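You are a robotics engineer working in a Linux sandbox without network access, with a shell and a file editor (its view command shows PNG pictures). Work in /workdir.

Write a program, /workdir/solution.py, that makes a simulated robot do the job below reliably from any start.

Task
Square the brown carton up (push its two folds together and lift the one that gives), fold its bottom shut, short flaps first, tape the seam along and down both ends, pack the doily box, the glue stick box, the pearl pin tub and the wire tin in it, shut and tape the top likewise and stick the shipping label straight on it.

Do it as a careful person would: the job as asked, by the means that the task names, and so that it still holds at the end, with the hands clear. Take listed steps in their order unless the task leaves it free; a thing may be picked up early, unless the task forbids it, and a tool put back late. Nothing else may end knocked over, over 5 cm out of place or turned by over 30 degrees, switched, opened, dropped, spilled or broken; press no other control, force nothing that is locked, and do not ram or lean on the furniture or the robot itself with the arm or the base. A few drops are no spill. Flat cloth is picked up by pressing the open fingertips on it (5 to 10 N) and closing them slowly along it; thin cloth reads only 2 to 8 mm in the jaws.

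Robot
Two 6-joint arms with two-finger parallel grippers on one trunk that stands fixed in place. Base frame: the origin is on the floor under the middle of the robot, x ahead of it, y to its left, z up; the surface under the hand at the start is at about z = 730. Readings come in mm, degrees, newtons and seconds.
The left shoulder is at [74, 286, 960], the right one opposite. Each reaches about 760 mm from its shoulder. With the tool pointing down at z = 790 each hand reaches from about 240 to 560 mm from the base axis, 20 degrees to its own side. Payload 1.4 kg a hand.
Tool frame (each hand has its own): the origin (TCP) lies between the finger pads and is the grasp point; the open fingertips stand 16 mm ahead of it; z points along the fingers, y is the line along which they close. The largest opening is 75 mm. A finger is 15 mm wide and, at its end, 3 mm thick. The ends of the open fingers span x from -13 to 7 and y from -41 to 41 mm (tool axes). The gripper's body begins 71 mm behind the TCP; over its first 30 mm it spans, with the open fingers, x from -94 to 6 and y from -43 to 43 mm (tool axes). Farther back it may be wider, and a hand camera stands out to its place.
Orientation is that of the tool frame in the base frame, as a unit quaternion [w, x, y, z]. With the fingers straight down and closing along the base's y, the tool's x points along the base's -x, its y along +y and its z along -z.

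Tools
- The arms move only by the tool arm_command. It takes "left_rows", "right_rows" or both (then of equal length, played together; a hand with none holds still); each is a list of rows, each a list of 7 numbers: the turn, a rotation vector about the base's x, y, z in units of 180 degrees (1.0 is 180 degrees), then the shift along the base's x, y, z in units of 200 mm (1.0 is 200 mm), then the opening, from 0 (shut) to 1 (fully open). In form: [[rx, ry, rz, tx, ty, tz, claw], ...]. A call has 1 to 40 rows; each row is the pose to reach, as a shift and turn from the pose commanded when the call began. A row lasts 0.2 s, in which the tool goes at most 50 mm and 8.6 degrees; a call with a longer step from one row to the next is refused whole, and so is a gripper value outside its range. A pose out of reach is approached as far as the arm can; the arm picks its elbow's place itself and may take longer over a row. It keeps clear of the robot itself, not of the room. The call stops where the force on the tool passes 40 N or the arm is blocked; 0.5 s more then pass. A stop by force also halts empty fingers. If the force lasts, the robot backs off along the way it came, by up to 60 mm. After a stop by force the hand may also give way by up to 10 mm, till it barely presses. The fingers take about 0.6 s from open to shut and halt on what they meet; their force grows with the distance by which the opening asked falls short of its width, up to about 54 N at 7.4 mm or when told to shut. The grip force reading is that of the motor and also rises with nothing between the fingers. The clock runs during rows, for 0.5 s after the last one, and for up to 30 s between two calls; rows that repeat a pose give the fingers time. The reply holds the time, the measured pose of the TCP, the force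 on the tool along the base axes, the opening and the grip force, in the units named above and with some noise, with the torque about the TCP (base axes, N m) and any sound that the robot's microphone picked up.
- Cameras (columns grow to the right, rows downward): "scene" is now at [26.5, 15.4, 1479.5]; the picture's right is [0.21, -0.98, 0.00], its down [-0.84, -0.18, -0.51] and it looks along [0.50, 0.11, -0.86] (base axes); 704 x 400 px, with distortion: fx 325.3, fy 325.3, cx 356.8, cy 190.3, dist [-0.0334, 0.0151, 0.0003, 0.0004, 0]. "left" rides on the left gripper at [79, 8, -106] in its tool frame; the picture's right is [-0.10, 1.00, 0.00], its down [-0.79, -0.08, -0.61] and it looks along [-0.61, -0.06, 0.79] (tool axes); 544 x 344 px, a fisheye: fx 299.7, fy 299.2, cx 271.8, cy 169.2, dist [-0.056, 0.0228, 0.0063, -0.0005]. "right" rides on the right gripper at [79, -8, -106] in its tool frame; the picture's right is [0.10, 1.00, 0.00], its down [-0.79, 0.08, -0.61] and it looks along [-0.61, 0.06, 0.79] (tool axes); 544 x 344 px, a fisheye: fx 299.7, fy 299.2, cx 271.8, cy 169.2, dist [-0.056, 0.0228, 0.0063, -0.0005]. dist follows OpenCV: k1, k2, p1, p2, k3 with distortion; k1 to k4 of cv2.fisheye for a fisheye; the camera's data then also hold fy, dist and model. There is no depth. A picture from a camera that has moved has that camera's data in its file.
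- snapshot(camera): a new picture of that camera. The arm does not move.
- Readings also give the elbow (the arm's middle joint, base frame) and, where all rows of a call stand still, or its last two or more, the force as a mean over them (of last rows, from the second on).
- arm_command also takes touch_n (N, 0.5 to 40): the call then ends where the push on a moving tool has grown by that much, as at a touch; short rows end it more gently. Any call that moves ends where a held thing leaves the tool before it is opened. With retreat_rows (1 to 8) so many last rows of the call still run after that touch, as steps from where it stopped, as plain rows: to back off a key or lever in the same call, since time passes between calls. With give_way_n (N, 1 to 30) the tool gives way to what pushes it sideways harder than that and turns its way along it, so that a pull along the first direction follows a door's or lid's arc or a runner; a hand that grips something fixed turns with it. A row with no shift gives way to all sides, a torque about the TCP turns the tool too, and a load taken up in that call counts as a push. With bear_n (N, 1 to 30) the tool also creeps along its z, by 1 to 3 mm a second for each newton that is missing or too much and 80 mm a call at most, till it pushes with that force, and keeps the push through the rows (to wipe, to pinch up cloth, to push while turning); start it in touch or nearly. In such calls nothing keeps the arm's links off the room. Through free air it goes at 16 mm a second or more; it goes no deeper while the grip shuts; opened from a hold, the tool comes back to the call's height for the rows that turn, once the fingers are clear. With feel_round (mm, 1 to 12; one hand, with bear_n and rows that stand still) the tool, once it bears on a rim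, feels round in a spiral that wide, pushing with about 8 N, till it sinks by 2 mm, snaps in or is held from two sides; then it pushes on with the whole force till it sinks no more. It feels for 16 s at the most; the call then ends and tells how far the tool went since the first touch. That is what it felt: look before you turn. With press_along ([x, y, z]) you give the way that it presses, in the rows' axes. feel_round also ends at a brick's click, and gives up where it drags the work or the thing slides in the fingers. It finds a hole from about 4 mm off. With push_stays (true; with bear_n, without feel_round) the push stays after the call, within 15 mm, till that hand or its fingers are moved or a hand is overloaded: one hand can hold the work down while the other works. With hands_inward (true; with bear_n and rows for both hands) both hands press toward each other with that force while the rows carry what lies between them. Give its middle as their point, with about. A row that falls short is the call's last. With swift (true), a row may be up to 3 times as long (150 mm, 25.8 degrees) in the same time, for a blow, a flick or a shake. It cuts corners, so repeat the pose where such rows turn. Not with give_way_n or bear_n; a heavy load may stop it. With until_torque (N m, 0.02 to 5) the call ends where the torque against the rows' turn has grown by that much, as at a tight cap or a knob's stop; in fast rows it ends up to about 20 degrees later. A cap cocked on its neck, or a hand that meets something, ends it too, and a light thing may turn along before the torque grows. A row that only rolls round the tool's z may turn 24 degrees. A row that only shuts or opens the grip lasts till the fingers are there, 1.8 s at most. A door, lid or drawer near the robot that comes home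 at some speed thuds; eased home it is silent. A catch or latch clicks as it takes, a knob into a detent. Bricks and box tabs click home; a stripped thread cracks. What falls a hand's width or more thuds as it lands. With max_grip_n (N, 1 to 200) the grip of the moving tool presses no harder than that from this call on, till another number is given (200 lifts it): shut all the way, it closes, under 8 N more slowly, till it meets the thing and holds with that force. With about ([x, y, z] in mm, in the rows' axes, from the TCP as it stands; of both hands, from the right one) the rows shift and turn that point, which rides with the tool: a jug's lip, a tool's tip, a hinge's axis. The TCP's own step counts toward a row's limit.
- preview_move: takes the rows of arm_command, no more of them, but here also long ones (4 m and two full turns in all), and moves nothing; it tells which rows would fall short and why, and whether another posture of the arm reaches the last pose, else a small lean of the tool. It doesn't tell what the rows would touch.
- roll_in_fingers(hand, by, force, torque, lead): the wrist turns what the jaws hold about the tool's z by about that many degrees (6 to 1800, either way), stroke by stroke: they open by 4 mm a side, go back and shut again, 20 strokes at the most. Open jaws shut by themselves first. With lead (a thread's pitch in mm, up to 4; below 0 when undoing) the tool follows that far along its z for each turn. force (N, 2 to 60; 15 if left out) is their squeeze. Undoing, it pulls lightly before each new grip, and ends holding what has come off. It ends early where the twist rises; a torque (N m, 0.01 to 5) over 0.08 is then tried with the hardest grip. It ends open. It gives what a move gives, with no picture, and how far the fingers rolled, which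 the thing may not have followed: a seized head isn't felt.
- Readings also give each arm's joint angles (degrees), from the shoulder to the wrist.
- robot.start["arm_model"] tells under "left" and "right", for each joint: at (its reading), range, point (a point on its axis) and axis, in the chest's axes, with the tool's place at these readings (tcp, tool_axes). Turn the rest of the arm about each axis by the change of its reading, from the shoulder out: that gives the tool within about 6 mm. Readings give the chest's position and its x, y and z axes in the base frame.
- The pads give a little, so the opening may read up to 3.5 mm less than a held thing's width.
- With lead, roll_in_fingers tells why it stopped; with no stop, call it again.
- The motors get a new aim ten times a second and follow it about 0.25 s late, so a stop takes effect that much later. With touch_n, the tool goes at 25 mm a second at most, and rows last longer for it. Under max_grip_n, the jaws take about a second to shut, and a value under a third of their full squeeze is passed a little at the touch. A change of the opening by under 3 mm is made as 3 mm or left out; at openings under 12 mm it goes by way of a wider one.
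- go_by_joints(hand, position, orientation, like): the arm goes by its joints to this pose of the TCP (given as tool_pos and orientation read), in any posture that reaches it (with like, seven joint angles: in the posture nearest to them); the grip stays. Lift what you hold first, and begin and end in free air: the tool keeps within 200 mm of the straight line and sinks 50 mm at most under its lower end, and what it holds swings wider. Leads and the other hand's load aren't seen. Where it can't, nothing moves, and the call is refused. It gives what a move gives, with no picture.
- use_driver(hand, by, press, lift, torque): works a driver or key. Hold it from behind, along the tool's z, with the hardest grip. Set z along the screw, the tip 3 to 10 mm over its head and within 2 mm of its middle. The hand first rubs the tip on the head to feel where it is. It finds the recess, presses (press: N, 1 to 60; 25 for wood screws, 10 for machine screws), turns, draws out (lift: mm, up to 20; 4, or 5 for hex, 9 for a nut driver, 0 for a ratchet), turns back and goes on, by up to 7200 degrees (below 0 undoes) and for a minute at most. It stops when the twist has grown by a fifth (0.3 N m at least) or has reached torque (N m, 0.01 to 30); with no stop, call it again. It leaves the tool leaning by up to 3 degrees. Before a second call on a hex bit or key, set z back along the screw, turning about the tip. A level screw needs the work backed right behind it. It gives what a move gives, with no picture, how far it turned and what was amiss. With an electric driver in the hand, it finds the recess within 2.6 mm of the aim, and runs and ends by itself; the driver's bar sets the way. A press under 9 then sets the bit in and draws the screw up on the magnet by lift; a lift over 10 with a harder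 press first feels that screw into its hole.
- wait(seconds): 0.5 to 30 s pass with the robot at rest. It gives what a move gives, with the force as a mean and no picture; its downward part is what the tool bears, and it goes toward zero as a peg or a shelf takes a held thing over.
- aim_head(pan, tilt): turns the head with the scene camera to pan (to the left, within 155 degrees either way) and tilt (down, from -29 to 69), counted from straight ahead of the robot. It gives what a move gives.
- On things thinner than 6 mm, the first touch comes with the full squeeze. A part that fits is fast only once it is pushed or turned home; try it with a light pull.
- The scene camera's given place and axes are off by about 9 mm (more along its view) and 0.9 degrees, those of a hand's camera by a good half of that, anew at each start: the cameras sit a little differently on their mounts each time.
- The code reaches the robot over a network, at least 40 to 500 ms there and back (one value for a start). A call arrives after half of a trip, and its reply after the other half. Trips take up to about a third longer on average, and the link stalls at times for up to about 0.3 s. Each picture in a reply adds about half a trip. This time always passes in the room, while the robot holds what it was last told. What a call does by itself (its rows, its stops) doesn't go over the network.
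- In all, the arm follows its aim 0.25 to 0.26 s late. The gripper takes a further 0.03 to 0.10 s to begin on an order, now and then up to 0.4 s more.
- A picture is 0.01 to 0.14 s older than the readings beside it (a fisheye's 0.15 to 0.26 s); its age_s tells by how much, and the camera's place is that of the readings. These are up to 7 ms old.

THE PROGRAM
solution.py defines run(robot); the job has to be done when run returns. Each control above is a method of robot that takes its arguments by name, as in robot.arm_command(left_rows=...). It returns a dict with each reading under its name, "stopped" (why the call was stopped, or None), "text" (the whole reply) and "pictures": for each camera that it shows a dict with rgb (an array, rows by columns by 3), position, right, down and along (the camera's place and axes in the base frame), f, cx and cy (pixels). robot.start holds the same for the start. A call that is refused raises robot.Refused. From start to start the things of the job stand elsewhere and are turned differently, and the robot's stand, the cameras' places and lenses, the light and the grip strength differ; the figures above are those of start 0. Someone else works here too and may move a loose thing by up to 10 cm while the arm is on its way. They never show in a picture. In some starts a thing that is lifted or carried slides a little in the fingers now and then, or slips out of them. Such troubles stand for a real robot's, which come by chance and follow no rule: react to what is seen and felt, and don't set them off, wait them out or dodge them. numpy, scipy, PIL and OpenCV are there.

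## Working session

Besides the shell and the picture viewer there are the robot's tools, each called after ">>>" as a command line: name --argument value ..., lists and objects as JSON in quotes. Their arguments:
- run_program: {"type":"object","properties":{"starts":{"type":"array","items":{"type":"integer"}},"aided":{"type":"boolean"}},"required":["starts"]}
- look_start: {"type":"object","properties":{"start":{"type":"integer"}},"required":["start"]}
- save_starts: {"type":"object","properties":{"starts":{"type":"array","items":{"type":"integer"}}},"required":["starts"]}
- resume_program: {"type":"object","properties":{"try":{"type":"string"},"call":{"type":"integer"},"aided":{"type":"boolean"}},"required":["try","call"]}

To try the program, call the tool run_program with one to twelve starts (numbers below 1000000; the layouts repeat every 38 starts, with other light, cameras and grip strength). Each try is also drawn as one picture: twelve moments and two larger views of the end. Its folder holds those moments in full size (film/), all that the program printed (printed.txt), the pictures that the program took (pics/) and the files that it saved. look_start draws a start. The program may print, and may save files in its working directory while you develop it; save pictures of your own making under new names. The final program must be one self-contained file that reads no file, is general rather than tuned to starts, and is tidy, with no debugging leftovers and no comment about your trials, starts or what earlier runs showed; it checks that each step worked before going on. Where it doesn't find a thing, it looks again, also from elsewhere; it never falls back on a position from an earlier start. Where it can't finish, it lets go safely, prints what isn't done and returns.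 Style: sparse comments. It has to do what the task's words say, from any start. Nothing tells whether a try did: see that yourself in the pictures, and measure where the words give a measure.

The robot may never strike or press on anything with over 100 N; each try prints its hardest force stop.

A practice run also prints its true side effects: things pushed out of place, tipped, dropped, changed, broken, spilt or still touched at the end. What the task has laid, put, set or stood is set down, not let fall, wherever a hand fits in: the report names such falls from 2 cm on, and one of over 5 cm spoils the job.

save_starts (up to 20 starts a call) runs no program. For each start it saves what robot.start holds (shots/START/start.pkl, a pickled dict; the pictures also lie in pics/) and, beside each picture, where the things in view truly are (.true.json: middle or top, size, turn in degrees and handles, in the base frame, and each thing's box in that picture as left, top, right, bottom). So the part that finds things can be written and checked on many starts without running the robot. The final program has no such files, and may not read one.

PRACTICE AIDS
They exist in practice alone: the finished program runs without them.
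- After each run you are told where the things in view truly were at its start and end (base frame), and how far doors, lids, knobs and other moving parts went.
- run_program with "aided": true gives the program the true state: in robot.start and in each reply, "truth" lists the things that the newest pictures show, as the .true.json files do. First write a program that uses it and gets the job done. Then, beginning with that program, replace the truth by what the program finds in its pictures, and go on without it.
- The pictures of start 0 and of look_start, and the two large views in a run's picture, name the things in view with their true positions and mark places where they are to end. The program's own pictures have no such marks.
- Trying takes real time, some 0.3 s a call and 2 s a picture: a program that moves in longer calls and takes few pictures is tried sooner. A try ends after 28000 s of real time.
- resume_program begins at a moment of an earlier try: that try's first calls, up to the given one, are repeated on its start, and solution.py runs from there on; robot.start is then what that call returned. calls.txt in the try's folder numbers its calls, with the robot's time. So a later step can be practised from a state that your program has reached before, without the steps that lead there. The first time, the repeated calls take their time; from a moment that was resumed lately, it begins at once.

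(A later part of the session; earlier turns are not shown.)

```bash
cd /workdir; cat dev/job.py dev/tape.py
```

```text
from eyes import *

SIDE = {'left': -1, 'right': 1}
SQUARING = vec(380, -20, TABLE), -88.0
# Where the carton stands for its bottom, halfway through its turn, for packing and for its top.
BENCH, HALFWAY, PACKING, FINISH = (vec(x, y, TABLE) for x, y in ((400, -50), (420, -45), (355, 0), (428, -50)))
YAW = -45.0
AXLE = 58.3  # from the shut bottom to the line about which the carton is turned over


def fold_poses(c, yaw, gap):
    """Fingertips at the flat carton's two folds."""
    u = heading(yaw)
    return {'left': (c - u * (LENGTH / 2 + 11 + gap), down(yaw + 90, 0, -35)),
            'right': (c + u * (LENGTH / 2 + WIDTH + 11 + gap), down(yaw + 90, 0, 30))}


def clamp_poses(middle, yaw, swing, gap):
    """Fingertips on the end walls: the hands' poses and the tips' places."""
    u = heading(yaw)
    T = turn(u, swing)
    R = {'left': T @ turn(u, -50) @ down(yaw + 90, 0, -30), 'right': T @ down(yaw, -8)}
    tip = {h: middle + u * SIDE[h] * (LENGTH / 2 + BOARD + gap) for h in HANDS}
    return {h: (tip[h] - R[h] @ corner, R[h], tip[h]) for h, corner in (('left', vec(0, -3, 16)), ('right', vec(7, 0, 16)))}


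def under(poses, height):
    """Prisms under those parts of the hands that come lower than this."""
    balls = hand_balls(10)
    return np.array([(x, y, 0, 2 * r, 2 * r, r, 99) for p, R, *_ in poses
                     for (x, y, z), r in zip(p + balls[:, :3] @ R.T, balls[:, 3]) if z - r < TABLE + height + 8]).reshape(-1, 7)


def squaring_zone(c, yaw, height):
    return np.vstack([prisms(FLAT, c, yaw), under([(p + Z * 16, R) for p, R in fold_poses(c, yaw, 24).values()], height)])


def turning_zone(height):
    poses = [pose for c, up, swing in ((HALFWAY, 73.5, 82), (PACKING, AXLE, 6)) for gap in (0, 24)
             for pose in clamp_poses(c + Z * up, YAW, swing, gap).values()]
    spots = (BENCH, HALFWAY, HALFWAY - heading(YAW + 90) * 32, PACKING)
    return np.vstack([*(prisms(CARTON, c, YAW) for c in spots), under(poses, height)])


class Hands:
    def __init__(self, rig, eyes):
        self.rig, self.eyes = rig, eyes

    def press(self, h, p, R, force, at=None):
        return self.rig.kin[h].pressing(p, R, force, at)

    def touch_down(self, h, depth=45):
        """Lowers a hand until it touches; returns the TCP's place there."""
        self.rig.shift(h, -Z * depth, step=4, touch_n=6)
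        return self.rig.pose(h)[0]

    def bear(self, h, force):
        """Raises or lowers a hand that rests on something till it presses about so hard; returns by how much."""
        total = 0.0
        for _ in range(6):
            self.rig.wait(0.5)
            step = float(np.clip((self.rig.force(h)[2] - force) / 3.5, -3, 4))
            if abs(step) < 0.8:
                break
            self.rig.shift(h, Z * step)
            total += step
        return total

    def home(self, *hands):
        rig = self.rig
        paths = {}
        for h in hands or HANDS:
            p, R = rig.aim[h]
            if np.linalg.norm(p - HOME[h][0]) > 5:
                paths[h] = [rig.eased(h, p + Z * max(0, 1000 - p[2]), R), HOME[h]]
        if paths:
            rig.follow(paths, step=45, spin=8)

    def arrive(self, goals, above=55):
        self.rig.follow({h: [(*self.rig.eased(h, p + Z * above, R), jaws), (p + Z * 25, R), (p, R)]
                         for h, (p, R, jaws) in goals.items()})


class Folder(Hands):
    def slide_flat(self, c, yaw, goal, goal_yaw):
        rig = self.rig
        R = {h: down((yaw + goal_yaw) / 4 + 45, 0, SIDE[h] * 20) for h in HANDS}
        along = {'left': -45, 'right': 185}
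        u, v = axes(yaw)
        across = {h: float(np.clip((300 - (c + u * along[h])[0]) / v[0], 10, 90)) for h in HANDS}

        def spot(h, t):
            u, v = axes(yaw + (goal_yaw - yaw) * t)
            return c + (goal - c) * t + u * along[h] + v * across[h]

        rig.follow({h: [(*rig.eased(h, spot(h, 0) + Z * 150, R[h]), 0), (spot(h, 0) + Z * 48, R[h])] for h in HANDS}, step=40)
        self.eyes.expect(lying, c, yaw, 2, 20)
        z = {h: self.touch_down(h)[2] - TABLE for h in HANDS}
        paths = {h: [] for h in HANDS}
        for t in [0, 0, *np.linspace(0, 1, 14), 1]:
            for h in HANDS:
                way = spot(h, 1) - spot(h, 0)
                drag = 2.5 * min(1, t * 4) * way / max(15, np.linalg.norm(way))
                paths[h].append(self.press(h, spot(h, t) + Z * z[h], R[h], drag - Z * 5))
        rig.follow(paths)
        rig.follow({h: [(rig.pose(h)[0] + Z * dz, R[h]) for dz in (0, 30)] for h in HANDS})

    def square_up(self, c, yaw):
        """Pushes the folds together, and the one that rises over till the carton stays square."""
        rig = self.rig
        u = heading(yaw)
        R = {h: pose[1] for h, pose in fold_poses(c, yaw, 0).items()}
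        jaws = {'left': 0, 'right': 10}

        def beside(h, gap, up):
            return fold_poses(c, yaw, gap)[h][0] + Z * up

        rig.follow({h: [(*rig.eased(h, beside(h, 24, 110), R[h]), jaws[h]), (beside(h, 24, 38), R[h])] for h in HANDS}, step=40)
        self.eyes.expect(lying, c, yaw, 2)
        z = {h: self.touch_down(h)[2] - TABLE for h in HANDS}
        rig.follow({h: [self.press(h, beside(h, gap, z[h]), R[h], -u * SIDE[h] * push - Z * 2.5)
                        for gap, push in ((24, 0), (16, 2), (0, 4), (0, 7), (0, 9))] for h in HANDS}, step=6)
        a, b = (rig.pose(h)[0] for h in HANDS)
        hinge = b - WIDTH * tilted(u, Z, 2)

        def arc(plan):
            push = [f * tilted(u, Z, 0.6 * (t - 2)) for t, f in plan]
            rig.follow({'left': [self.press('left', a, R['left'], u * np.dot(f, u) - Z * 2.5) for f in push],
                        'right': [self.press('right', hinge + WIDTH * tilted(u, Z, t), R['right'], -f)
                                  for (t, _), f in zip(plan, push)]})

        arc([(2, 13), (3, 16), (5, 17), (8, 17), (12, 17), (16, 16), (20, 15), (25, 14), (30, 12), (35, 11), (40, 10)])
        if np.dot(rig.pose('right')[0] - rig.pose('left')[0] - (b - a), u) > -15:
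            raise Upset("the carton's fold didn't rise")
        arc([(t, np.interp(t, (40, 60, 90), (10, 7, 5))) for t in range(45, 91, 5)])
        hinge += u * np.dot(rig.pose('left')[0] - a, u)
        a = rig.pose('left')[0]
        rig.follow({'left': [(a - u * back + Z * up, R['left']) for back, up in ((12, 8), (35, 80), (170, 200))]})
        rig.follow({'right': [self.press('right', hinge + WIDTH * tilted(u, Z, t), R['right'], -Z * 3) for t in range(94, 135, 4)]})
        rig.wait(1)
        rig.follow({'right': [(hinge + WIDTH * tilted(u, Z, t) + 4 * tilted(u, Z, t - 90), R['right']) for t in range(130, 79, -5)]})
        rig.shift('right', Z * 60 + u * 30)

    def stand_up(self, c, yaw, skew):
        """Lifts the lying tube by its near upper flap and stands it on its far end."""
        rig = self.rig
        half = HEIGHT / 2 + FLAP - 1
        start = c + heading(yaw + 90) * half
        end = BENCH - heading(YAW + 90) * (WIDTH / 2 + BOARD)

        def hold(tilt, slack=0, lift=0, back=0):
            u, v = axes(np.interp(tilt, (30, 85), (yaw, YAW)))
            edge = start + (end - start) * np.interp(tilt, (28, 65), (0, 1)) + Z * lift
            T = turn(u, -tilt)
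            p = edge + T @ (-v * (half + HEIGHT / 2 + 42) + Z * (WIDTH + 1.5 * BOARD) - u * 15)
            z = -T @ tilted(-v, Z, slack)
            R = frame(tilted(z, u, 24), np.cross(u, z))
            return p - R[:, 2] * back, R

        p, R = hold(0, 30, 0, 75)
        rig.follow({'left': [(p + Z * 60, R, 75), (p, R)]})
        self.eyes.expect(lying, c, yaw, skew)
        rig.move('left', *hold(0, 30))
        rig.follow({'left': [(*hold(30 * k, 30 - 30 * k), 75 - 75 * k) for k in np.linspace(0, 1, 9)]}, max_grip_n=30)
        rig.grip('left', 0, 30)
        rig.follow({'left': [hold(t, 0, np.interp(t, (30, 35, 60, 90), (15, 25, 40, 50))) for t in range(30, 91, 5)]},
                   step=20, spin=5, carrying=True)
        self.touch_down('left', 70)
        rig.grip('left', 50)
        rig.shift('left', Z * 55 - heading(YAW) * 30)

    def fold(self, h, hinge, inward, posture, last, holder, long=False, twist=0.0):
        """Pushes a flap round its hinge with a fingertip; posture(tip, deg) gives the hand's pose for that."""
        rig = self.rig
        lag = 0.0
        held, was = rig.aim[holder], rig.pose(holder)[0]
        for stage in ((-5, 3, 10, 16, 22, 28), (35, 45), (*range(55, last, 12), last)):
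            paths = {h: [], holder: []}
            for deg in stage:
                if long:
                    tip = inward * 49 * math.sin(math.radians(deg)) + Z * np.interp(deg, (25, 45, 60, 90), (57, 46, 33, 1))
                else:
                    tip = np.interp(deg, (0, 65, 120), (52, 51, 48)) * tilted(Z, inward, deg)
                strength = np.interp(deg, (-5, 25, 60), (0, 8, 7.5) if long else (0, 6, 5))
                force = strength * tilted(inward, -Z, min(deg + (0 if long else 15), 90))
                p, R, jaws = posture(hinge + tip - 2 * tilted(inward, -Z, deg), deg)
                paths[h].append((*self.press(h, p + inward * lag * np.interp(deg, (45, 90), (1, 0.3)), R, force), jaws))
                turned = turn(Z, np.interp(deg, (3, 22), (0, twist))) @ held[1]
                paths[holder].append(self.press(holder, held[0], turned, -force * [1, 1, 0], p))
            rig.follow(paths, step=12)
            lag += np.dot(p - rig.pose(h)[0] + rig.pose(holder)[0] - was, inward)

    def shut(self, c, yaw, skew, level):
        """Folds the four upper flaps, whose long hinges are at this level, short flaps first."""
        rig = self.rig
        u, v = axes(yaw)
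        short = {h: c + Z * (level - BOARD) + u * SIDE[h] * (LENGTH + BOARD) / 2 for h in HANDS}
        R = down(yaw + 90, 25, 6)

        def astride_end(inward, up, jaws):
            return short['right'] - u * inward + Z * up - R[:, 2] * 16 - R[:, 1] * jaws / 2, R, jaws

        # The right short flap is creased against its wall, so that it stays down by itself.
        first = {'right': astride_end(-28, 46, 70), 'left': (short['left'] + 45 * tilted(Z, -u, 6), down(yaw + skew, 20, -6), 70)}
        rig.follow({h: [(*rig.eased(h, p + Z * 70, turned), jaws)] for h, (p, turned, jaws) in first.items()}, step=40)
        self.eyes.expect(lambda *at: upright(*at, level, OPEN), c, yaw, skew)
        self.arrive(first)
        rig.grip('left', 0)
        self.fold('right', short['right'], -u, lambda tip, deg: (tip - R[:, 2] * 16 + u * 38, R, 70), 110, 'left', twist=90 - skew)
        rig.follow({'right': [astride_end(36, -32, 50), astride_end(26, -38, 34), astride_end(16, -38, 18)]}, step=6, max_grip_n=200)
        rig.wait(1.5)
        rig.follow({'right': [astride_end(*k) for k in ((26, -38, 36), (38, -28, 56), (44, -8, 70), (44, 25, 70), (30, 95, 70))]}, step=14)
        self.arrive({'right': (c + Z * (level + 45) - v * (WIDTH + BOARD) / 2 + u * 62, down(yaw, 15), 70)})
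        rig.grip('right', 0)
        rig.grip('left', 40)
        rig.rise('left', 55)

        # The left hand straddles the far long flap: one finger folds the short flap, the other will back the carton.
        def astride_side(tip, deg):
            R = down(yaw, np.interp(deg, (30, 80), (35, 12)))
            return tip - R[:, 2] * 16 - R[:, 0] * np.interp(deg, (30, 80), (-8, 4)) + v * 50, R, 62

        self.arrive({'left': astride_side(short['left'] - u * 25 + Z * 48, 0)})
        self.fold('left', short['left'], u, astride_side, 92, 'right')
        rig.grip('right', 40)
        rig.rise('right', 60)

        along = float(np.clip(np.dot(rig.pose('left')[0] - c, u), -65, -30))
        near, far = (c + Z * level + v * side * (WIDTH + BOARD) / 2 + u * along for side in (-1, 1))

        def corner(tip, deg):
            R = down(yaw, 0, 45)
            return tip - R[:, 2] * 16 - R[:, 1] * 36, R, 72

        rig.move('right', *corner(near - v * 45 + u * 80 + Z * 115, 0))
        self.arrive({'right': corner(near - v * 22 + Z * 57, 0)}, 30)
        self.fold('right', near, v, corner, 90, 'left', long=True)
        rig.move('right', *self.press('right', *rig.pose('right'), -Z * 12 + v))

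        def closed(tip, deg):
            R = down(yaw, 40)
            return tip - R[:, 2] * 16 - R[:, 0] * 4 - v * 2, R, 0

        p, held = rig.pose('left')
        rig.follow({'left': [(p, held), (p + Z * 25, down(yaw, 20)), (p + Z * 55, down(yaw, 35)),
                             (far + Z * 105 + v * 10, down(yaw, 45), 62),
                             closed(far + v * 28 + Z * 90, 0), closed(far + v * 24 + Z * 57, 0)]}, step=20)
        self.fold('left', far, -v, closed, 90, 'right', long=True)
        rig.wait(2)
        rig.follow({'left': [closed(far - v * back + Z * up, 0) for back, up in ((40, 25), (20, 55), (-10, 120))],
                    'right': [corner(near + v * back + Z * up, 0) for back, up in ((40, 25), (20, 55), (-10, 120))]}, step=14)

    def carry(self, start, yaw, goal, swing=(35, 35), lift=lambda t: 0.0, check=lambda: None):
        """Clamps the end walls between both hands, along the axis through start, and brings that to the goal."""
        rig = self.rig

        def clamp(t, gap=0.0, push=0.0, up=0.0):
            way = yaw + (YAW - yaw) * t
            poses = clamp_poses(start + (goal - start) * t + Z * up, way, np.interp(t, (0, 1), swing), gap)
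            return {h: (*self.press(h, p, R, -heading(way) * SIDE[h] * push, tip), 0) for h, (p, R, tip) in poses.items()}

        def go(*poses, **options):
            rig.follow({h: [p[h] for p in poses] for h in HANDS}, **options)

        def clear(t, up):
            return {h: (*rig.eased(h, *pose[:2]), pose[2]) for h, pose in clamp(t, 26, 0, up).items()}

        go(clear(0, 170), step=40)
        check()
        go(clear(0, 70), clamp(0, 18), step=35)
        go(clamp(0, 0, 2.5), clamp(0, 0, 8), step=6)
        go(*(clamp(t, 0, 8, lift(t)) for t in np.linspace(0, 1, 13)), step=14, spin=5)
        if lift(1):
            go(clamp(1, 0, 6), clamp(1, 0, 4, -6), step=5)
        go(clamp(1), clamp(1, 20), step=8)
        go(clear(1, 70), clear(1, 170), step=35)

    def tip(self, axis, yaw, goal, below, beyond, check):
        """A quarter turn away from the robot. The carton reaches so far below the axis and beyond it."""
        def lift(t):
            return 14 + np.dot(tilted(X, Y, 76 * t)[:2], (below, beyond)) - below - (beyond - below) * t
        self.carry(axis + Z * below, yaw, goal + Z * beyond, (82, 6), lift, check)
from job import *

# In the gun's frame, whose origin is its middle at the handle's height.
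ROLLER, ROLL, GUN_CENTRE = vec(140.5, -49.5, 0), vec(36.5, 10, 0), vec(20, -5, 0)
FRONT_GRIP, BACK_GRIP = (vec(-60, -17, 1), down(0, 25)), (vec(-50, -17, 2), down(180, -20))
HANDLE, GUN_WEIGHT = 29.0, 4.3


def gun_grip(gun, grip):
    """The right hand's pose on the gun, which lies at this place."""
    T = turn(Z, gun[1])
    return gun[0] + Z * HANDLE + T @ grip[0], T @ grip[1]


class Taper(Hands):
    hold = None  # the tool's pose in the gun's frame while the gun is in the hand

    def parking(self):
        """A place near the gun's own where the wrist can take it from either end."""
        eyes, kin = self.eyes, self.rig.kin['right']
        c, yaw = eyes.places[GUN]
        avoid = np.vstack([turning_zone(58), eyes.blocks(GUN, CARTON, FLAT, *SIZE)])
        items = [footprint(prisms(name, *eyes.places[name])) for name in SIZE]
        inside = room_in(eyes.extent)
        spots = []
        for way in (64, 72, 56):
            for x in range(-80, 161, 20):
                for y in range(-120, 61, 20):
                    roll = c + turn(Z, yaw) @ ROLL + vec(x, y, 0)
                    park = roll - turn(Z, way) @ ROLL, way
                    body = prisms(GUN, *park)
                    if inside[cells(roll)] > 48 and gaps(footprint(body), avoid).min() > 14:
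                        spots.append((math.hypot(x, y) + abs(way - 64) * 2 + 70 * sum(gaps(p, body).min() < 18 for p in items), park))
        for _, park in sorted(spots, key=lambda s: s[0]):
            poses = [(p + Z * up, R) for p, R in (gun_grip(park, FRONT_GRIP), gun_grip(park, BACK_GRIP)) for up in (0, 80, 150)]
            if min(kin.margin(*pose) for pose in poses) > 7:
                return park
        raise Stuck('there is no room to turn the tape gun round')

    def take_gun(self, grip):
        rig, eyes = self.rig, self.eyes
        p, R = gun_grip(eyes.places[GUN], grip)
        rig.follow({'right': [(*rig.eased('right', p + Z * 150, R, 6), 70), (p + Z * 55, R)]}, step=45, spin=8)
        c, yaw = gun = eyes.confirm('right', GUN)
        p, R = gun_grip(gun, grip)
        rig.move('right', p + rig.lag('right') * [1, 1, 0], R, 55, step=5, touch_n=15)
        if rig.pose('right')[0][2] > p[2] + 8:
            raise Upset("the hand met something over the gun's handle")
        p, R = rig.pose('right')
        rig.grip('right', 0)
        if not 12 < rig.opening('right') < 30:
            raise Upset("the gun's handle isn't in the fingers")
        p, R = rig.pose('right')
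        T = turn(Z, bearing(R[:, 1]) - bearing(grip[1][:, 1]))
        at = T.T @ (p - c - Z * HANDLE)
        self.hold = vec(at[0], grip[0][1], at[2]), T.T @ R
        rig.kin['right'].load = GUN_WEIGHT, self.hold[1].T @ (GUN_CENTRE - self.hold[0])
        rig.move('right', p + Z * 70, R, step=15, carrying=True)

    def lay_gun(self, gun):
        rig = self.rig
        p, R = gun_grip(gun, self.hold)
        rig.move('right', p + Z * 70, R, carrying=True)
        rig.move('right', p + Z * 22, step=15, carrying=True)
        p = p + rig.lag('right') * [1, 1, 0]
        rig.move('right', p, step=5, touch_n=15)
        self.let_go()
        self.eyes.places[GUN] = gun

    def let_go(self):
        rig = self.rig
        self.hold = None
        rig.kin['right'].load = 0.0, 0 * Z
        rig.move('right', *rig.pose('right'))
        rig.grip('right', 55)
        rig.rise('right', 90, step=20)

    def tape(self, c, yaw, level):
        """Runs the gun up the right wall, along the seam and down the left wall, while the left hand holds the carton."""
        rig = self.rig
        u, v = axes(yaw)
        top = c + Z * (level + BOARD / 2)
        end = LENGTH / 2 + BOARD + 13

        def gun(along, up, tilt, force=0 * Z):
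            x = -tilted(Z, -u, tilt)
            G = np.column_stack([x, cross(-v, x), -v])
            at = top + u * along + Z * up
            return self.press('right', at + G @ (self.hold[0] - ROLLER), G @ self.hold[1], force, at)

        def across(up, force=0 * Z):
            R, tip = down(yaw, 42), top - u * 65 + Z * up
            return *self.press('left', tip - R[:, 2] * 16 - R[:, 0] * 7, R, force, tip), 56

        def beside(up, force=0 * Z):
            R, tip = down(yaw, 32, -40), top - u * 55 + v * 58 + Z * up
            return *self.press('left', tip - R[:, 2] * 16, R, force, tip), 0

        def draw(holder, *way):
            rig.follow({'right': [gun(*w) for w in way],
                        'left': [holder(rest, -Z * 14 - 0.8 * u * np.dot(w[3], u)) for w in way]}, step=7, carrying=True)

        rig.shift('right', Z * 70, carrying=True)
        rig.follow({'left': [across(130)]}, step=40)
        self.eyes.expect(lambda *at: upright(*at, level, SPRUNG), c, yaw, 90)
        rig.follow({'left': [across(60)]}, step=40)
        rig.follow({'left': [across(up, -Z * f) for up, f in ((35, 2), (15, 10), (9, 14))]}, step=8)
        rest = 9 + self.bear('left', 20)
        rig.follow({'right': [gun(end + 70, 60, -5), gun(end + 35, -55, -10)]}, carrying=True)
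        draw(across, (end + 12, -55, -10, 0 * Z), (end, -55, -10, -u * 6))
        draw(across, (end, -15, -10, -u * 6), (end, -5, -8, -u * 2), (end - 2, 8, -3, 0 * Z), (end - 10, 18, 3, 0 * Z), (end - 24, 18, 8, 0 * Z))
        draw(across, (end - 26, 13, 10, -Z * 6), (15, 13, 10, -Z * 6))
        p, R = across(50)[:2]
        rig.follow({'left': [across(0), across(25), (p - u * 30 + v * 30, R), beside(45)]}, step=14)
        rig.follow({'left': [beside(12), beside(7, -Z * 14)]}, step=8)
        rest = 7 + self.bear('left', 16)
        draw(beside, (-50, 13, 22, -Z * 6), (-85, 13, 32, -Z * 6))
        draw(beside, (-96, 13, 38, -Z * 2), (-end, 12, 45, 0 * Z), (-end - 8, -2, 51, 0 * Z), (-end - 6, -14, 54, 0 * Z))
        draw(beside, (-end, -14, 54, u * 5))
        draw(beside, (-end, -55, 54, u * 5))
        # Tilting the gun back brings its blade onto the tape.
        for tilt in (48, 42, 36, 30):
            draw(beside, (-end, -55, tilt, u * 4))
        draw(beside, (-end - 35, -55, 30, 0 * Z), (-end - 40, 45, 25, 0 * Z))
        rig.follow({'left': [beside(0), beside(40)]})
        rig.follow({'right': [gun(0, 70, 10), gun(200, 70, 0)]}, carrying=True)

    def taped(self, c, yaw, level):
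        """The shares of the seam and of the lanes down the left and the right wall that show tape."""
        rig, eyes = self.rig, self.eyes
        T = turn(Z, yaw)
        end = LENGTH / 2 + BOARD

        def shown(view, lane):
            right, _, area = view.inside('tape', c + lane @ T.T)
            return right / area

        view = eyes.look()
        shares = [shown(view, block(0, 0, 190, 20, level + 2, level + 2))]
        for h in HANDS:
            rig.follow({h: [(c + T @ vec(SIDE[h] * (end + 85), -10 - 20 * SIDE[h], level + 35), down(yaw + 45 + 55 * SIDE[h], 15), 75)]}, step=45, spin=8)
            shares.append(shown(eyes.view(h), block(SIDE[h] * end, 0, 0, 20, level - 40, level - 6)))
            self.home(h)
        return shares
```

```bash
cd /workdir; cat dev/pack.py dev/main.py; cat solution.py
```

```text
from tape import *

HAND_FOR = {DOILIES: 'left', GLUE: 'left', TUB: 'right', TIN: 'right'}
# In the carton: the middle along and across, the height of the bed, and the hand's pitch and roll.
BED = {GLUE: (-22, 37, FLOOR, -3, 18), DOILIES: (-30, -20, FLOOR, -3, -8),
       TIN: (-62, -16, FLOOR + 32, -4, -3), TUB: (-4, -16, FLOOR + 32, -2, -3)}
OFF_CENTRE = {GLUE: 17, DOILIES: 25, TUB: 0, TIN: 0}
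GRIP_HEIGHT = {GLUE: 23, DOILIES: 30, TUB: 29, TIN: 24}
UPRIGHT, ANY_PITCH = (-3, 2, 7), (-25, -15, -3, *range(5, 51, 5), 53, 56, 58)


def wide(name):
    return min(75, SIZE[name][1] + 22)


class Packer(Hands):
    held = None  # the item in a hand: its name, and its middle and axes in the tool's frame

    def grasps(self, name, c, yaw, pitches):
        """The hand's poses for taking an item at this place, the best first."""
        kin = self.rig.kin[HAND_FOR[name]]
        blocks = self.eyes.blocks(name)
        ahead = bearing(c - kin.base)
        found = []
        for way in ahead + np.arange(-90, 91, 15) if name in ROUND else (yaw, yaw + 180):
            for pitch in pitches:
                R = down(way, pitch)
                short = np.interp(pitch, (15, 16, 45, 58), (-OFF_CENTRE[name], 0, 6, 22))
                p = c - heading(way) * short + Z * max(GRIP_HEIGHT[name], pitch - 28)
                margin = kin.margin(p, R)
                if margin > 5 and kin.margin(p + Z * 45 + heading(ahead) * 3, R) > 2:
                    room = min(clearance(p + Z * up, R, wide(name), blocks) for up in (0, 45))
                    if room > 3:
                        found.append((min(margin, 18) + 2 * min(room, 14) - abs(pitch + 3) / 2 - abs(wrap(way - ahead)) / 30, p, R))
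        return [g[1:] for g in sorted(found, key=lambda g: -g[0])]

    def take(self, name, p, R):
        rig, h = self.rig, HAND_FOR[name]
        c, yaw = self.eyes.places[name]
        high = Z * max(170, self.eyes.blocks(POSTER)[:, 6].max() + 20)
        rig.follow({h: [(*rig.eased(h, p + high, R), 75), rig.eased(h, p + Z * 90, R, 6), (p + Z * 45, R)]}, step=40, spin=8)
        seen, turned = self.eyes.confirm(h, name, np.interp(-R[2, 2], (0.6, 0.9), (0.3, 0.75)))
        T = turn(Z, 0 if name in ROUND else turned - yaw)
        p, R = seen + T @ (p - c), T @ R
        p = p + rig.lag(h) * [1, 1, 0]
        rig.follow({h: [(p + Z * 35, R, wide(name)), (p, R)]}, step=5, touch_n=12)
        if rig.pose(h)[0][2] > p[2] + 7:
            raise Upset(f'the hand met something over the {name}')
        rig.grip(h, 0, 18)
        if not -8 < rig.opening(h) - SIZE[name][1] < 4:
            raise Upset(f"the {name} isn't in the fingers")
        p, R = rig.pose(h)
        self.eyes.places[name] = seen, bearing(R[:, 1]) - 90
        self.held = name, R.T @ (seen + Z * SIZE[name][2] / 2 - p) * [1, 0, 1], R.T @ turn(Z, self.eyes.places[name][1])
        rig.move(h, p + Z * 25, R, step=12, carrying=True)

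    def holding(self, c, yaw):
        """The hand's pose with the held item standing at this place."""
        name, middle, frame_in_hand = self.held
        R = turn(Z, yaw) @ frame_in_hand.T
        return c + Z * SIZE[name][2] / 2 - R @ middle, R

    def headroom(self, goal):
        """The least height at which the held item gets to a pose of the hand, or None."""
        name, middle, frame_in_hand = self.held
        h = HAND_FOR[name]
        blocks = self.eyes.blocks(name)
        base = block(0, 0, *SIZE[name][:2], *[-SIZE[name][2] / 2] * 2) @ frame_in_hand.T + middle
        start = self.rig.aim[h][0] - Z * 25, self.rig.aim[h][1]
        for up in (25, 50, 75, 95):
            way = [(p + Z * up, R) for p, R in (blend(start, goal, t) for t in np.linspace(0, 1, 9))]
            if all(self.rig.kin[h].margin(p, R) > 1 and clearance(p, R, SIZE[name][1], blocks) > 3
                   and gaps(p + base @ R.T, blocks).min() > 6 for p, R in way):
                return up
        return None

    def spot(self, room):
        """A place for the held item, where room gives the free width of the table: (c, yaw, height on the way)."""
        name = self.held[0]
        kin, blocks = self.rig.kin[HAND_FOR[name]], self.eyes.blocks(name)
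        here, spots = self.eyes.places[name][0], []
        for c in GRID[::4, ::4][room[::4, ::4] > SIZE[name][1] / 2 + 10]:
            reach = np.linalg.norm((c - kin.base)[:2])
            for aside in (0, -30, 30, -60, 60) if 230 < reach < 660 else ():
                yaw = bearing(c - kin.base) + aside
                free = room[cells(footprint(prisms(name, c, yaw), 30))].min()
                if free > 8:
                    spots.append((np.linalg.norm(c - here) / 5 + 2 * max(0, reach - 500) + 2 * max(0, 290 - c[0])
                                  + 2 * max(0, 32 - free) + abs(aside) / 4, c, yaw))
        usable = []
        for _, c, yaw in sorted(spots, key=lambda s: s[0])[:400]:
            p, R = self.holding(c, yaw)
            if kin.margin(p, R) > 6 and clearance(p, R, wide(name), blocks) > 5 and (up := self.headroom((p, R))):
                usable.append((c, yaw, up))
                if self.grasps(name, c, yaw, UPRIGHT):
                    return usable[-1]
                if len(usable) > 8:
                    break
        return usable[0] if usable else None

    def set_down(self, c, yaw, up):
        rig, name = self.rig, self.held[0]
        h = HAND_FOR[name]
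        p, R = self.holding(c, yaw)
        rig.follow({h: [(rig.aim[h][0] + Z * (up - 25), rig.aim[h][1]), (p + Z * up, R), (p + Z * 15, R)]}, step=25, carrying=True)
        rig.move(h, p - Z * 3, step=4, touch_n=6)
        rig.grip(h, wide(name))
        self.held = None
        self.eyes.places[name] = c, yaw
        rig.rise(h, 120)

    def relocate(self, name, avoid):
        """Moves an item to bare table outside these prisms, and if it can, to where it can be taken from straight above."""
        eyes = self.eyes
        eyes.survey([name])
        c, yaw = eyes.places[name]
        own = gaps(GRID, prisms(name, c, yaw)) < 32
        room = room_in((eyes.bare | own & eyes.extent) & (gaps(GRID, np.vstack([avoid, eyes.blocks(name)])) > 10))
        ways = self.grasps(name, c, yaw, ANY_PITCH)
        if not ways:
            raise Stuck(f"the {name} can't be reached")
        self.take(name, *ways[0])
        spot = self.spot(room)
        self.set_down(*spot or (*eyes.places[name], 25))
        self.home(HAND_FOR[name])
        if not spot:
            raise Upset(f'there is no room for the {name}')

    def stow(self, c, yaw, check):
        """Lowers the held item into the open carton."""
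        rig = self.rig
        name, middle, frame_in_hand = self.held
        h = HAND_FOR[name]
        u, v = axes(yaw)
        along, across, bed, pitch, roll = BED[name]
        R = turn(u, roll) @ down(yaw, pitch)
        low = np.abs((R @ frame_in_hand)[2]) @ vec(*SIZE[name]) / 2
        p = c + u * along + v * across + Z * (bed + low) - R @ middle

        def over(height):
            aside = v * across * np.interp(height, (0, 20, 130), (0, -0.1, -0.9))
            lean = turn(u, roll * np.interp(height, (35, 130), (1, 0)))
            return rig.eased(h, p + Z * height + aside, lean @ down(yaw, pitch * np.interp(height, (45, 100), (1, 0))), 6)

        top = 190 - bed
        rig.follow({h: [rig.eased(h, rig.aim[h][0] * [1, 1, 0] + Z * (p[2] + top + 10), rig.aim[h][1]), over(top)]}, carrying=True)
        check()
        rig.follow({h: [over(height) for height in (150, 130, 100, 70, 45)]}, step=14, carrying=True)
        p = p + rig.lag(h) * [0.7, 0.7, 0]
        rig.follow({h: [over(height) for height in (25, 12, -4)]}, step=5, touch_n=8)
        if rig.pose(h)[0][2] > p[2] + 14:
            rig.follow({h: [over(height) for height in (45, 70, 100, 130, top)]}, step=20, carrying=True)
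            raise Upset(f'the {name} caught on something in the carton')
        rig.grip(h, SIZE[name][1] + 8)
        self.held = None
        rig.follow({h: [over(height) for height in (20, 45, 70, 100, 130, top)]}, step=20)

    def packed(self, name, c, yaw):
        """Whether the hand's camera shows the item in the carton."""
        rig, h = self.rig, HAND_FOR[name]
        rig.move(h, *rig.eased(h, c + Z * 215 + heading(yaw) * 45, down(yaw, -15), 6), 75, step=40)
        view = self.eyes.view(h)
        inside = c + block(0, 0, LENGTH, WIDTH, FLOOR, SHORT_HEIGHT) @ turn(Z, yaw).T
        colour, pts = PARTS[name][0]
        return view.inside(colour, inside)[0] > 0.15 * view.inside(colour, c + pts)[2]


class Labeller(Hands):
    def pinch(self, centre, way, pitch):
        """The left hand's pose, jaws above each other, on the near end of a label that points this way."""
        u, v = axes(way)
        R = down(way + 40, pitch) @ turn(Z, 90)
        return centre - u * 44 - v * 15 - R[:, 2] * 13, R

    def take_label(self):
        """Returns the hand's pitch, and its pose in the label's frame."""
        rig, eyes = self.rig, self.eyes
        c, yaw = eyes.places[LABEL]
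        pitch = max(range(64, 50, -3), key=lambda pitch: min(rig.kin['left'].margin(*self.pinch(c + Z * 75, yaw + 90, pitch)), 8))
        p, R = self.pinch(c + Z * 75, yaw + 90, pitch)
        ahead = heading(yaw + 130)
        rig.follow({'left': [(*rig.eased('left', p - ahead * 70 + Z * 90, R), 50), (p - ahead * 50 + Z * 20, R)]}, step=40, spin=8)
        c, yaw = eyes.confirm('left', LABEL, 0.4)
        p, R = self.pinch(c + Z * 75, yaw + 90, pitch)
        rig.move('left', p - ahead * 25 + Z * 5, R, 26, step=8)
        rig.move('left', p + rig.lag('left'), step=5, touch_n=10)
        rig.grip('left', 0)
        u, T = heading(yaw + 90), turn(Z, yaw + 90)
        p, R = rig.pose('left')
        hold = T.T @ (p - c - Z * 75) * [1, 1, 0] + Z * 13 * math.cos(math.radians(pitch)), T.T @ R
        rig.follow({'left': [(p + Z * up - u * back, R) for up, back in ((8, 20), (28, 60), (110, 70))]}, step=8)
        return hold

    def lay_label(self, c, yaw, hold):
        """Lays the held label on the carton's top, far end first, and pins it with the right hand."""
        rig = self.rig
        u, v = axes(yaw)
        T = turn(Z, yaw)
        middle = c - v * 22 + Z * (LOW + BOARD / 2)
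        p, R = middle + T @ hold[0] + Z * 7 - u * 10 - v * 4, T @ hold[1]
        upright_hand = down(yaw + 90, 12, 12)

        def finger(along, across, up, force=0):
            tip = middle + u * along + v * across + Z * up
            return *self.press('right', tip - upright_hand[:, 2] * 16, upright_hand, -Z * force, tip), 0

        rig.follow({'left': [rig.eased('left', p + Z * 125 + u * 20, R, 6), (p + Z * 80 + u * 20, R)]}, step=25)
        rig.follow({'left': [(p + Z * up + u * ahead, R) for up, ahead in ((60, 14), (40, 8), (20, 2), (2, 0))]}, step=8)
        rig.follow({'right': [finger(60, -20, 110), finger(28, 0, 25)]}, step=40)
        rig.move('right', *finger(28, 0, 4, 5), step=6)
        self.bear('right', 8)
        back = -heading(yaw + 40)
        rig.follow({'left': [(p + Z * 5, R, 12)] * 2})
        rig.follow({'left': [(p + back * away + Z * up, R) for away, up in ((15, 6), (40, 8), (70, 50))]}, step=6)

        def holder(up, force=0):
            R, tip = down(yaw, 32, -40), middle - u * 80 + v * 75 + Z * up
            return *self.press('left', tip - R[:, 2] * 16, R, -Z * force, tip), 0

        rig.follow({'left': [(p + back * 60 + v * 90 + Z * 90, R), holder(70), holder(15)]})
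        rig.move('left', *holder(6, 12), step=6)
        self.bear('left', 12)
        level = np.dot(rig.pose('right')[0] + upright_hand[:, 2] * 16 - middle, Z)
        path = []
        for across in (0, -15, 15, -30, 30):
            for along in (52, -52):
                path += [finger(0, across, level + 8), finger(0, across, level, 5), finger(along, across, level, 5),
                         finger(along, across, level + 8)]
        rig.follow({'right': [finger(28, 0, level + 8), *path, finger(0, 0, 50)]}, step=14)
        rig.follow({'left': [holder(40)]})

    def label_seen(self, c, yaw):
        """The label on the carton's top: its turn against the carton and the share of it that is seen."""
        view = self.eyes.look()

        def model(x):
            return [('paper', c + (block(0, 0, 114, 76, 0, 0) @ turn(Z, x[2]).T + vec(*x[:2], LOW + 3)) @ turn(Z, yaw).T)]

        x = view.match(model, [(0, -22, 0)], (8, 8, 5))
        right, _, area = view.cover(model(x))
        return x[2], right / area
from pack import *


class Job(Folder, Taper, Packer, Labeller):
    def __init__(self, rig):
        super().__init__(rig, Eyes(rig))
        self.carton = None  # its place and skew when last seen
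        self.gun_home = self.gun_park = None

    def attempt(self, step, *args, times=4):
        """Runs a step again, from a fresh look, as often as it is upset."""
        for _ in range(times):
            try:
                return step(*args)
            except Upset as upset:
                reason = str(upset)
                self.withdraw()
        raise Stuck(reason)

    def withdraw(self):
        """Puts down what is held, frees the fingers and brings both hands home."""
        rig = self.rig
        for _ in range(3):
            try:
                if self.held and rig.opening(HAND_FOR[self.held[0]]) > 20:
                    h, (c, way) = HAND_FOR[self.held[0]], self.eyes.places[self.held[0]]
                    p, R = self.holding(c, way)
                    rig.follow({h: [rig.eased(h, p + Z * max(25, rig.aim[h][0][2] - p[2]), R), (p + Z * 25, R)]})
                    self.set_down(c, way, 25)
                self.held = None
                if self.hold and rig.opening('right') > 10:
                    rig.rise('right', 80)
                    self.park_gun()
                self.hold, rig.kin['right'].load = None, (0.0, 0 * Z)
                rig.follow({h: [(*rig.pose(h), min(75, rig.opening(h) + 12))] * 2 for h in HANDS}, max_grip_n=200)
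                rig.follow({h: [(rig.aim[h][0] + Z * 30 - rig.aim[h][1][:, 2] * 25, rig.aim[h][1])] if rig.aim[h][0][2] < 990
                            else [rig.aim[h]] for h in HANDS}, step=12)
                return self.home()
            except Upset:
                continue

    def see(self, shape, expected, loose=()):
        """Fits a shape of the carton to a new picture; returns the fit, or None where it doesn't agree."""
        eyes = self.eyes
        view = eyes.look()
        found = eyes.carton(shape, [expected], loose, view)
        if found[4] < 0.6:
            c, yaw, skew = expected
            middle = corners(shape(*expected, *[loose][:len(loose) > 0])).mean(0)
            blobs = [at for at, _ in view.blobs('card', middle[2] - TABLE, 1500) if eyes.on_table(at)]
            guesses = [(c + (at - middle) * [1, 1, 0], yaw + more, skew) for at in blobs for more in (-30, 0, 30)]
            found = eyes.carton(shape, [expected, *guesses], loose, view)
        if found[4] < 0.45:
            return None
        self.carton = found[:3]
        return found

    def standing(self, level, flaps, goal=None):
        """Where the upright carton is; it is brought to the goal first if it stands far from that."""
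        for _ in range(3):
            found = self.see(lambda c, yaw, skew, flaps: upright(c, yaw, skew, level, flaps), self.carton, flaps)
            if not found:
                raise Stuck("the carton doesn't stand as it should")
            c, yaw, skew = self.carton
            self.eyes.places[CARTON] = c, yaw
            if goal is None or (apart((c, yaw), (goal, YAW)) < vec(28, 9)).all():
                return found
            up = Z * (level - 40)
            self.carry(c + up, yaw, goal + up, check=lambda: self.eyes.expect(lambda *at: upright(*at, level, flaps), c, yaw, skew))
            self.carton = goal, YAW, skew
            self.home()
        raise Upset("the carton can't be brought to its place")

    def make_way(self, zone, later):
        """Moves the items that lie in the zone to places outside it and outside those that are needed later."""
        view = self.eyes.look()
        for name in SIZE:
            self.eyes.note(view, name)
        for name in sorted(SIZE, key=lambda name: abs(self.eyes.places[name][0][1]), reverse=True):
            if gaps(footprint(prisms(name, *self.eyes.places[name])), zone).min() < 10:
                self.relocate(name, np.vstack([zone, later]))

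    def get_ready(self):
        eyes = self.eyes
        self.home()
        eyes.survey([FLAT])
        eyes.calibrate()
        eyes.survey([FLAT, GUN, LABEL, *SIZE])
        self.gun_home = eyes.places[GUN]
        self.carton = *eyes.places[FLAT], 2.0

    def squaring_place(self):
        """Near the usual one, with room for the hands beside what must stay where it is."""
        fixed = footprint(self.eyes.blocks(FLAT, *SIZE))
        spots = [(SQUARING[0] + vec(x, y, 0), SQUARING[1] + more) for x in (0, -12, 12) for y in range(0, 121, 10) for more in (0, -6, 6)]
        return max(spots, key=lambda at: 4 * min(gaps(fixed, squaring_zone(*at, 58)).min(), 14) - np.dot(apart(at, SQUARING), (0.3, 1)))

    def square(self):
        eyes = self.eyes
        for _ in range(5):
            if not self.see(lying, self.carton):
                raise Stuck("the carton doesn't lie as it should")
            c, yaw, skew = self.carton
            eyes.places[FLAT] = c, yaw
            if skew > 55:
                return
            goal = self.squaring_place()
            if (apart((c, yaw), goal) < vec(16, 6)).all():
                self.square_up(c, yaw)
                self.carton = c, yaw, 80.0
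            else:
                way = [prisms(FLAT, c + (goal[0] - c) * t, yaw + (goal[1] - yaw) * t) for t in (0.25, 0.5, 0.75)]
                self.make_way(np.vstack([*way, squaring_zone(*goal, 35), prisms(CARTON, BENCH, YAW)]), turning_zone(35))
                self.slide_flat(c, yaw, *goal)
                self.carton = *goal, 2.0
            self.home()
        raise Stuck("the carton can't be squared up")

    def stand(self):
        self.eyes.places.pop(FLAT, None)
        if self.see(lying, self.carton):
            self.stand_up(*self.carton)
            self.home()
        self.carton = BENCH, YAW, 85.0
        self.standing(TALL, OPEN)

    def shut_flaps(self, level, goal):
        self.shut(*self.standing(level, OPEN, goal)[:3], level)
        self.home()
        self.carton = *self.carton[:2], 90.0
        self.standing(level, SPRUNG)

    def turn_gun(self):
        """The gun is used with the hand the other way round, which the wrist only reaches once it is turned."""
        self.eyes.survey([GUN])
        self.gun_park = self.parking()
        self.make_way(np.vstack([prisms(GUN, *self.gun_park), turning_zone(35)]), prisms(GUN, *self.eyes.places[GUN]))
        self.take_gun(FRONT_GRIP)
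        self.lay_gun(self.gun_park)
        self.home()

    def park_gun(self):
        p, R = gun_grip(self.gun_park, self.hold)
        self.rig.move('right', *self.rig.eased('right', p + Z * 200, R, 6), carrying=True)
        self.lay_gun(self.gun_park)

    def tape_seam(self, level, goal):
        c, yaw = self.standing(level, SPRUNG, goal)[:2]
        self.eyes.find(GUN)
        self.take_gun(BACK_GRIP)
        self.tape(c, yaw, level)
        self.home('left')
        self.park_gun()
        self.home()
        self.taped(*self.standing(level, SHUT)[:2], level)

    def turn_over(self):
        eyes = self.eyes
        c, yaw, skew = self.standing(TALL, SHUT)[:3]
        self.tip(c, yaw, HALFWAY, TALL + BOARD / 2 - AXLE, WIDTH / 2 + BOARD,
                 lambda: eyes.expect(lambda *at: upright(*at, TALL, SHUT), c, yaw, skew))
        self.home()
        offset = AXLE - (HEIGHT + BOARD) / 2
        if not self.see(tipped, (HALFWAY + heading(YAW + 90) * offset, YAW, 90.0)):
            raise Stuck("the carton doesn't lie on its side")
        c, yaw, skew = self.carton
        self.tip(c - heading(yaw + 90) * offset, yaw, PACKING, WIDTH / 2 + BOARD, AXLE, lambda: eyes.expect(tipped, c, yaw, skew))
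        self.home()
        self.carton = PACKING, YAW, 90.0
        self.standing(LOW, OPEN)

    def pack(self, name):
        eyes = self.eyes
        c, yaw, skew = self.standing(LOW, OPEN, PACKING)[:3]
        for _ in range(3):
            eyes.survey([name])
            if ways := self.grasps(name, *eyes.places[name], UPRIGHT):
                break
            self.relocate(name, prisms(CARTON, c, yaw))
        else:
            raise Stuck(f"the {name} can't be taken from above")
        self.take(name, *ways[0])
        self.stow(c, yaw, lambda: eyes.expect(lambda *at: upright(*at, LOW, OPEN), c, yaw, skew))
        packed = self.packed(name, c, yaw)
        self.home()
        if not packed:
            raise Upset(f"the {name} isn't in the carton")
        del eyes.places[name]

    def return_gun(self):
        self.eyes.find(GUN)
        self.take_gun(FRONT_GRIP)
        self.lay_gun(self.gun_home)
        self.home()
        if (apart(self.eyes.find(GUN), self.gun_home) > vec(25, 12)).any():
            raise Upset("the tape gun isn't back at its place")

    def label(self):
        c, yaw = self.standing(LOW, SHUT, FINISH)[:2]
        self.eyes.find(LABEL)
        self.lay_label(c, yaw, self.take_label())
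        self.home()
        self.label_seen(*self.standing(LOW, SHUT)[:2])

    def steps(self):
        return [('finding the things', self.get_ready),
                ('squaring the carton up', self.square),
                ('standing the carton up', self.stand),
                ('folding the bottom shut', self.shut_flaps, TALL, BENCH),
                ('getting the tape gun ready', self.turn_gun),
                ('taping the bottom', self.tape_seam, TALL, BENCH),
                ('turning the carton over', self.turn_over),
                *((f'packing the {name}', self.pack, name) for name in BED),
                ('folding the top shut', self.shut_flaps, LOW, FINISH),
                ('taping the top', self.tape_seam, LOW, FINISH),
                ('putting the tape gun back', self.return_gun),
                ('sticking the label on', self.label)]


def run(robot):
    job = Job(Rig(robot))
    steps = job.steps()
    for k, (_, *step) in enumerate(steps):
        try:
            job.attempt(*step)
        except (Stuck, robot.Refused) as reason:
            job.withdraw()
            print(f'Stopped: {reason}. Not done:', ', '.join(step[0] for step in steps[k:]))
            return
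    print('The carton is packed, taped and labelled.')
import sys; sys.path.insert(0,'/workdir/dev'); sys.path.insert(0,'/workdir/tmp')
from dbg import *
from pack import *
def side(way,pitch,s=1): return down(way,pitch)@turn(Z,90*s)
def run(robot):
    robot,g,ex=begin(robot,'078/laid'); robot.quiet=0; robot.strict=True
    e=TruthEyes(g); j=Packer(g,e); j.mark=lambda n: mark(g,n)
    try:
        c,yaw=vec(427.6,-49,730),-46; u,v=axes(yaw)
        def lab(*cams):
            for k in cams: g.snap(k)
            t=robot.truth[LABEL]; d=vec(*t['centre'])-c; print('   label u,v,z',vec(d@u,d@v,d[2]),'yaw',wrap(t['yaw']+90-yaw,180),t['tilt'],t.get('foot_top_z'),t['size'])
        L=c+u*2-v*22+Z*94.5; R=side(yaw+40,64); d=heading(yaw+40)
        Rr=down(yaw+90,20,15)
        def dab(a,b,up,f=0): 
            tip=L+u*a+v*b+Z*up
            return *j.press('right',tip-Rr[:,2]*16,Rr,-Z*f,tip),0
        print(arm_gap(g.kin,(*g.aim['left'],0),dab(30,0,0)),g.kin['right'].margin(*dab(30,0,0)[:2]))
        g.follow({'right':[(g.aim['right'][0]+Z*50+u*20,g.aim['right'][1]),dab(50,0,70),dab(30,0,25)]})
        g.follow({'right':[dab(30,0,3,5)]},step=6); lab('scene','left')
        p=g.aim['left'][0]
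        g.follow({'left':[(p+Z*5,R,12)]*2}); lab('scene','left')
        g.follow({'left':[(p+Z*6-d*15,R,12)]},step=5); lab('scene','left')
        g.follow({'left':[(p+Z*8-d*40,R,12)]},step=5); lab('scene','left')
        g.follow({'left':[(p+Z*50-d*70,R,40)]},step=15); lab('scene','left')
        g.follow({'right':[dab(30,0,40)]},step=10);lab('scene','left')
        mark(g,'free')
    except Halt: g.snap('scene')
```

```bash
cd /workdir; ls runs/079_start2 runs/079_start2/pics | head -40; head -5 runs/079_start2/calls.txt; tail -3 runs/079_start2/calls.txt; df -h . | tail -1; du -sh runs; cat tmp/things.py; cat dev/hm.py; free -g; nproc
```

```text
runs/079_start2:
calls.txt
ck_free.pkl
film
film.png
pics
printed.txt
solution.py

runs/079_start2/pics:
559_scene.json
559_scene.png
562_scene.json
562_scene.png
564_left.json
564_left.png
566_scene.json
566_scene.png
568_left.json
568_left.png
570_scene.json
570_scene.png
572_left.json
572_left.png
574_scene.json
574_scene.png
576_left.json
576_left.png
578_scene.json
578_scene.png
580_left.json
580_left.png
582_scene.json
582_scene.png
584_left.json
584_left.png
1 1.6 s arm_command
2 2.8 s aim_head
3 3.1 s snapshot
4 3.3 s snapshot
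5 4.8 s aim_head
515 813.2 s snapshot
516 814.4 s wait
517 814.5 s snapshot
/dev/vda        252G  2.7G   79G   4% /
951M	runs
import json,glob,numpy as np
def things(s):
    T={}
    for f in sorted(glob.glob(f'/workdir/shots/{s}/pics/*.true.json')):
        for t in json.load(open(f))['things']: T.setdefault(t['name'],t)
    return T
if __name__=='__main__':
  for s in range(38):
    T=things(s); o=f'{s:2d}'
    for n,sh in (('brown carton',0),('pearl pin tub',-300),('wire tin',-300),('doily box',300),('glue stick box',300),('shipping label',300),('teal tape gun',0)):
        t=T.get(n)
        if not t: o+=' |'+' '*(18 if n[0] in 'pw' else 14); continue
        c=t['centre']; o+=f' |{c[0]:4.0f},{c[1]:4.0f}'
        if n[0] not in 'pw': o+=f' {t["yaw"]:4.0f}'
        if sh: o+=f' r{np.hypot(c[0]-60,c[1]-sh):3.0f}'
    print(o)
#!/usr/bin/env python3
"""hm.py run name x0,y0,x1,y1 scale cols [flip]: crops of pictures"""
import sys,glob,cv2,numpy as np,os
run=sorted(glob.glob(f'/workdir/runs/{sys.argv[1]}*'))[-1]; ims=[]; s=float(sys.argv[-2]); c=int(sys.argv[-1])
for spec in sys.argv[2:-2]:
    name,box=spec.split(':'); x0,y0,x1,y1=map(int,box.split(','))
    for f in sorted(glob.glob(f'{run}/pics/*{name}*.png')):
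        if os.path.basename(f).startswith('000'): continue
        im=cv2.imread(f)
        if im.shape[1]==544: im=im[::-1,::-1]
        im=cv2.resize(np.ascontiguousarray(im[y0:y1,x0:x1]),None,fx=s,fy=s,interpolation=cv2.INTER_CUBIC)
        cv2.putText(im,os.path.basename(f)[:-4],(3,14),0,0.5,(0,0,255),1); ims.append(im)
H=max(i.shape[0] for i in ims); W=max(i.shape[1] for i in ims); rows=(len(ims)+c-1)//c
m=np.zeros((rows*H,c*W,3),np.uint8)
for k,i in enumerate(ims): m[k//c*H:k//c*H+i.shape[0],k%c*W:k%c*W+i.shape[1]]=i
cv2.imwrite('/workdir/tmp/a.png',m); print(len(ims),m.shape)
               total        used        free      shared  buff/cache   available
Mem:               3           0           3           0           0           3
Swap:              0           0           0
2
```

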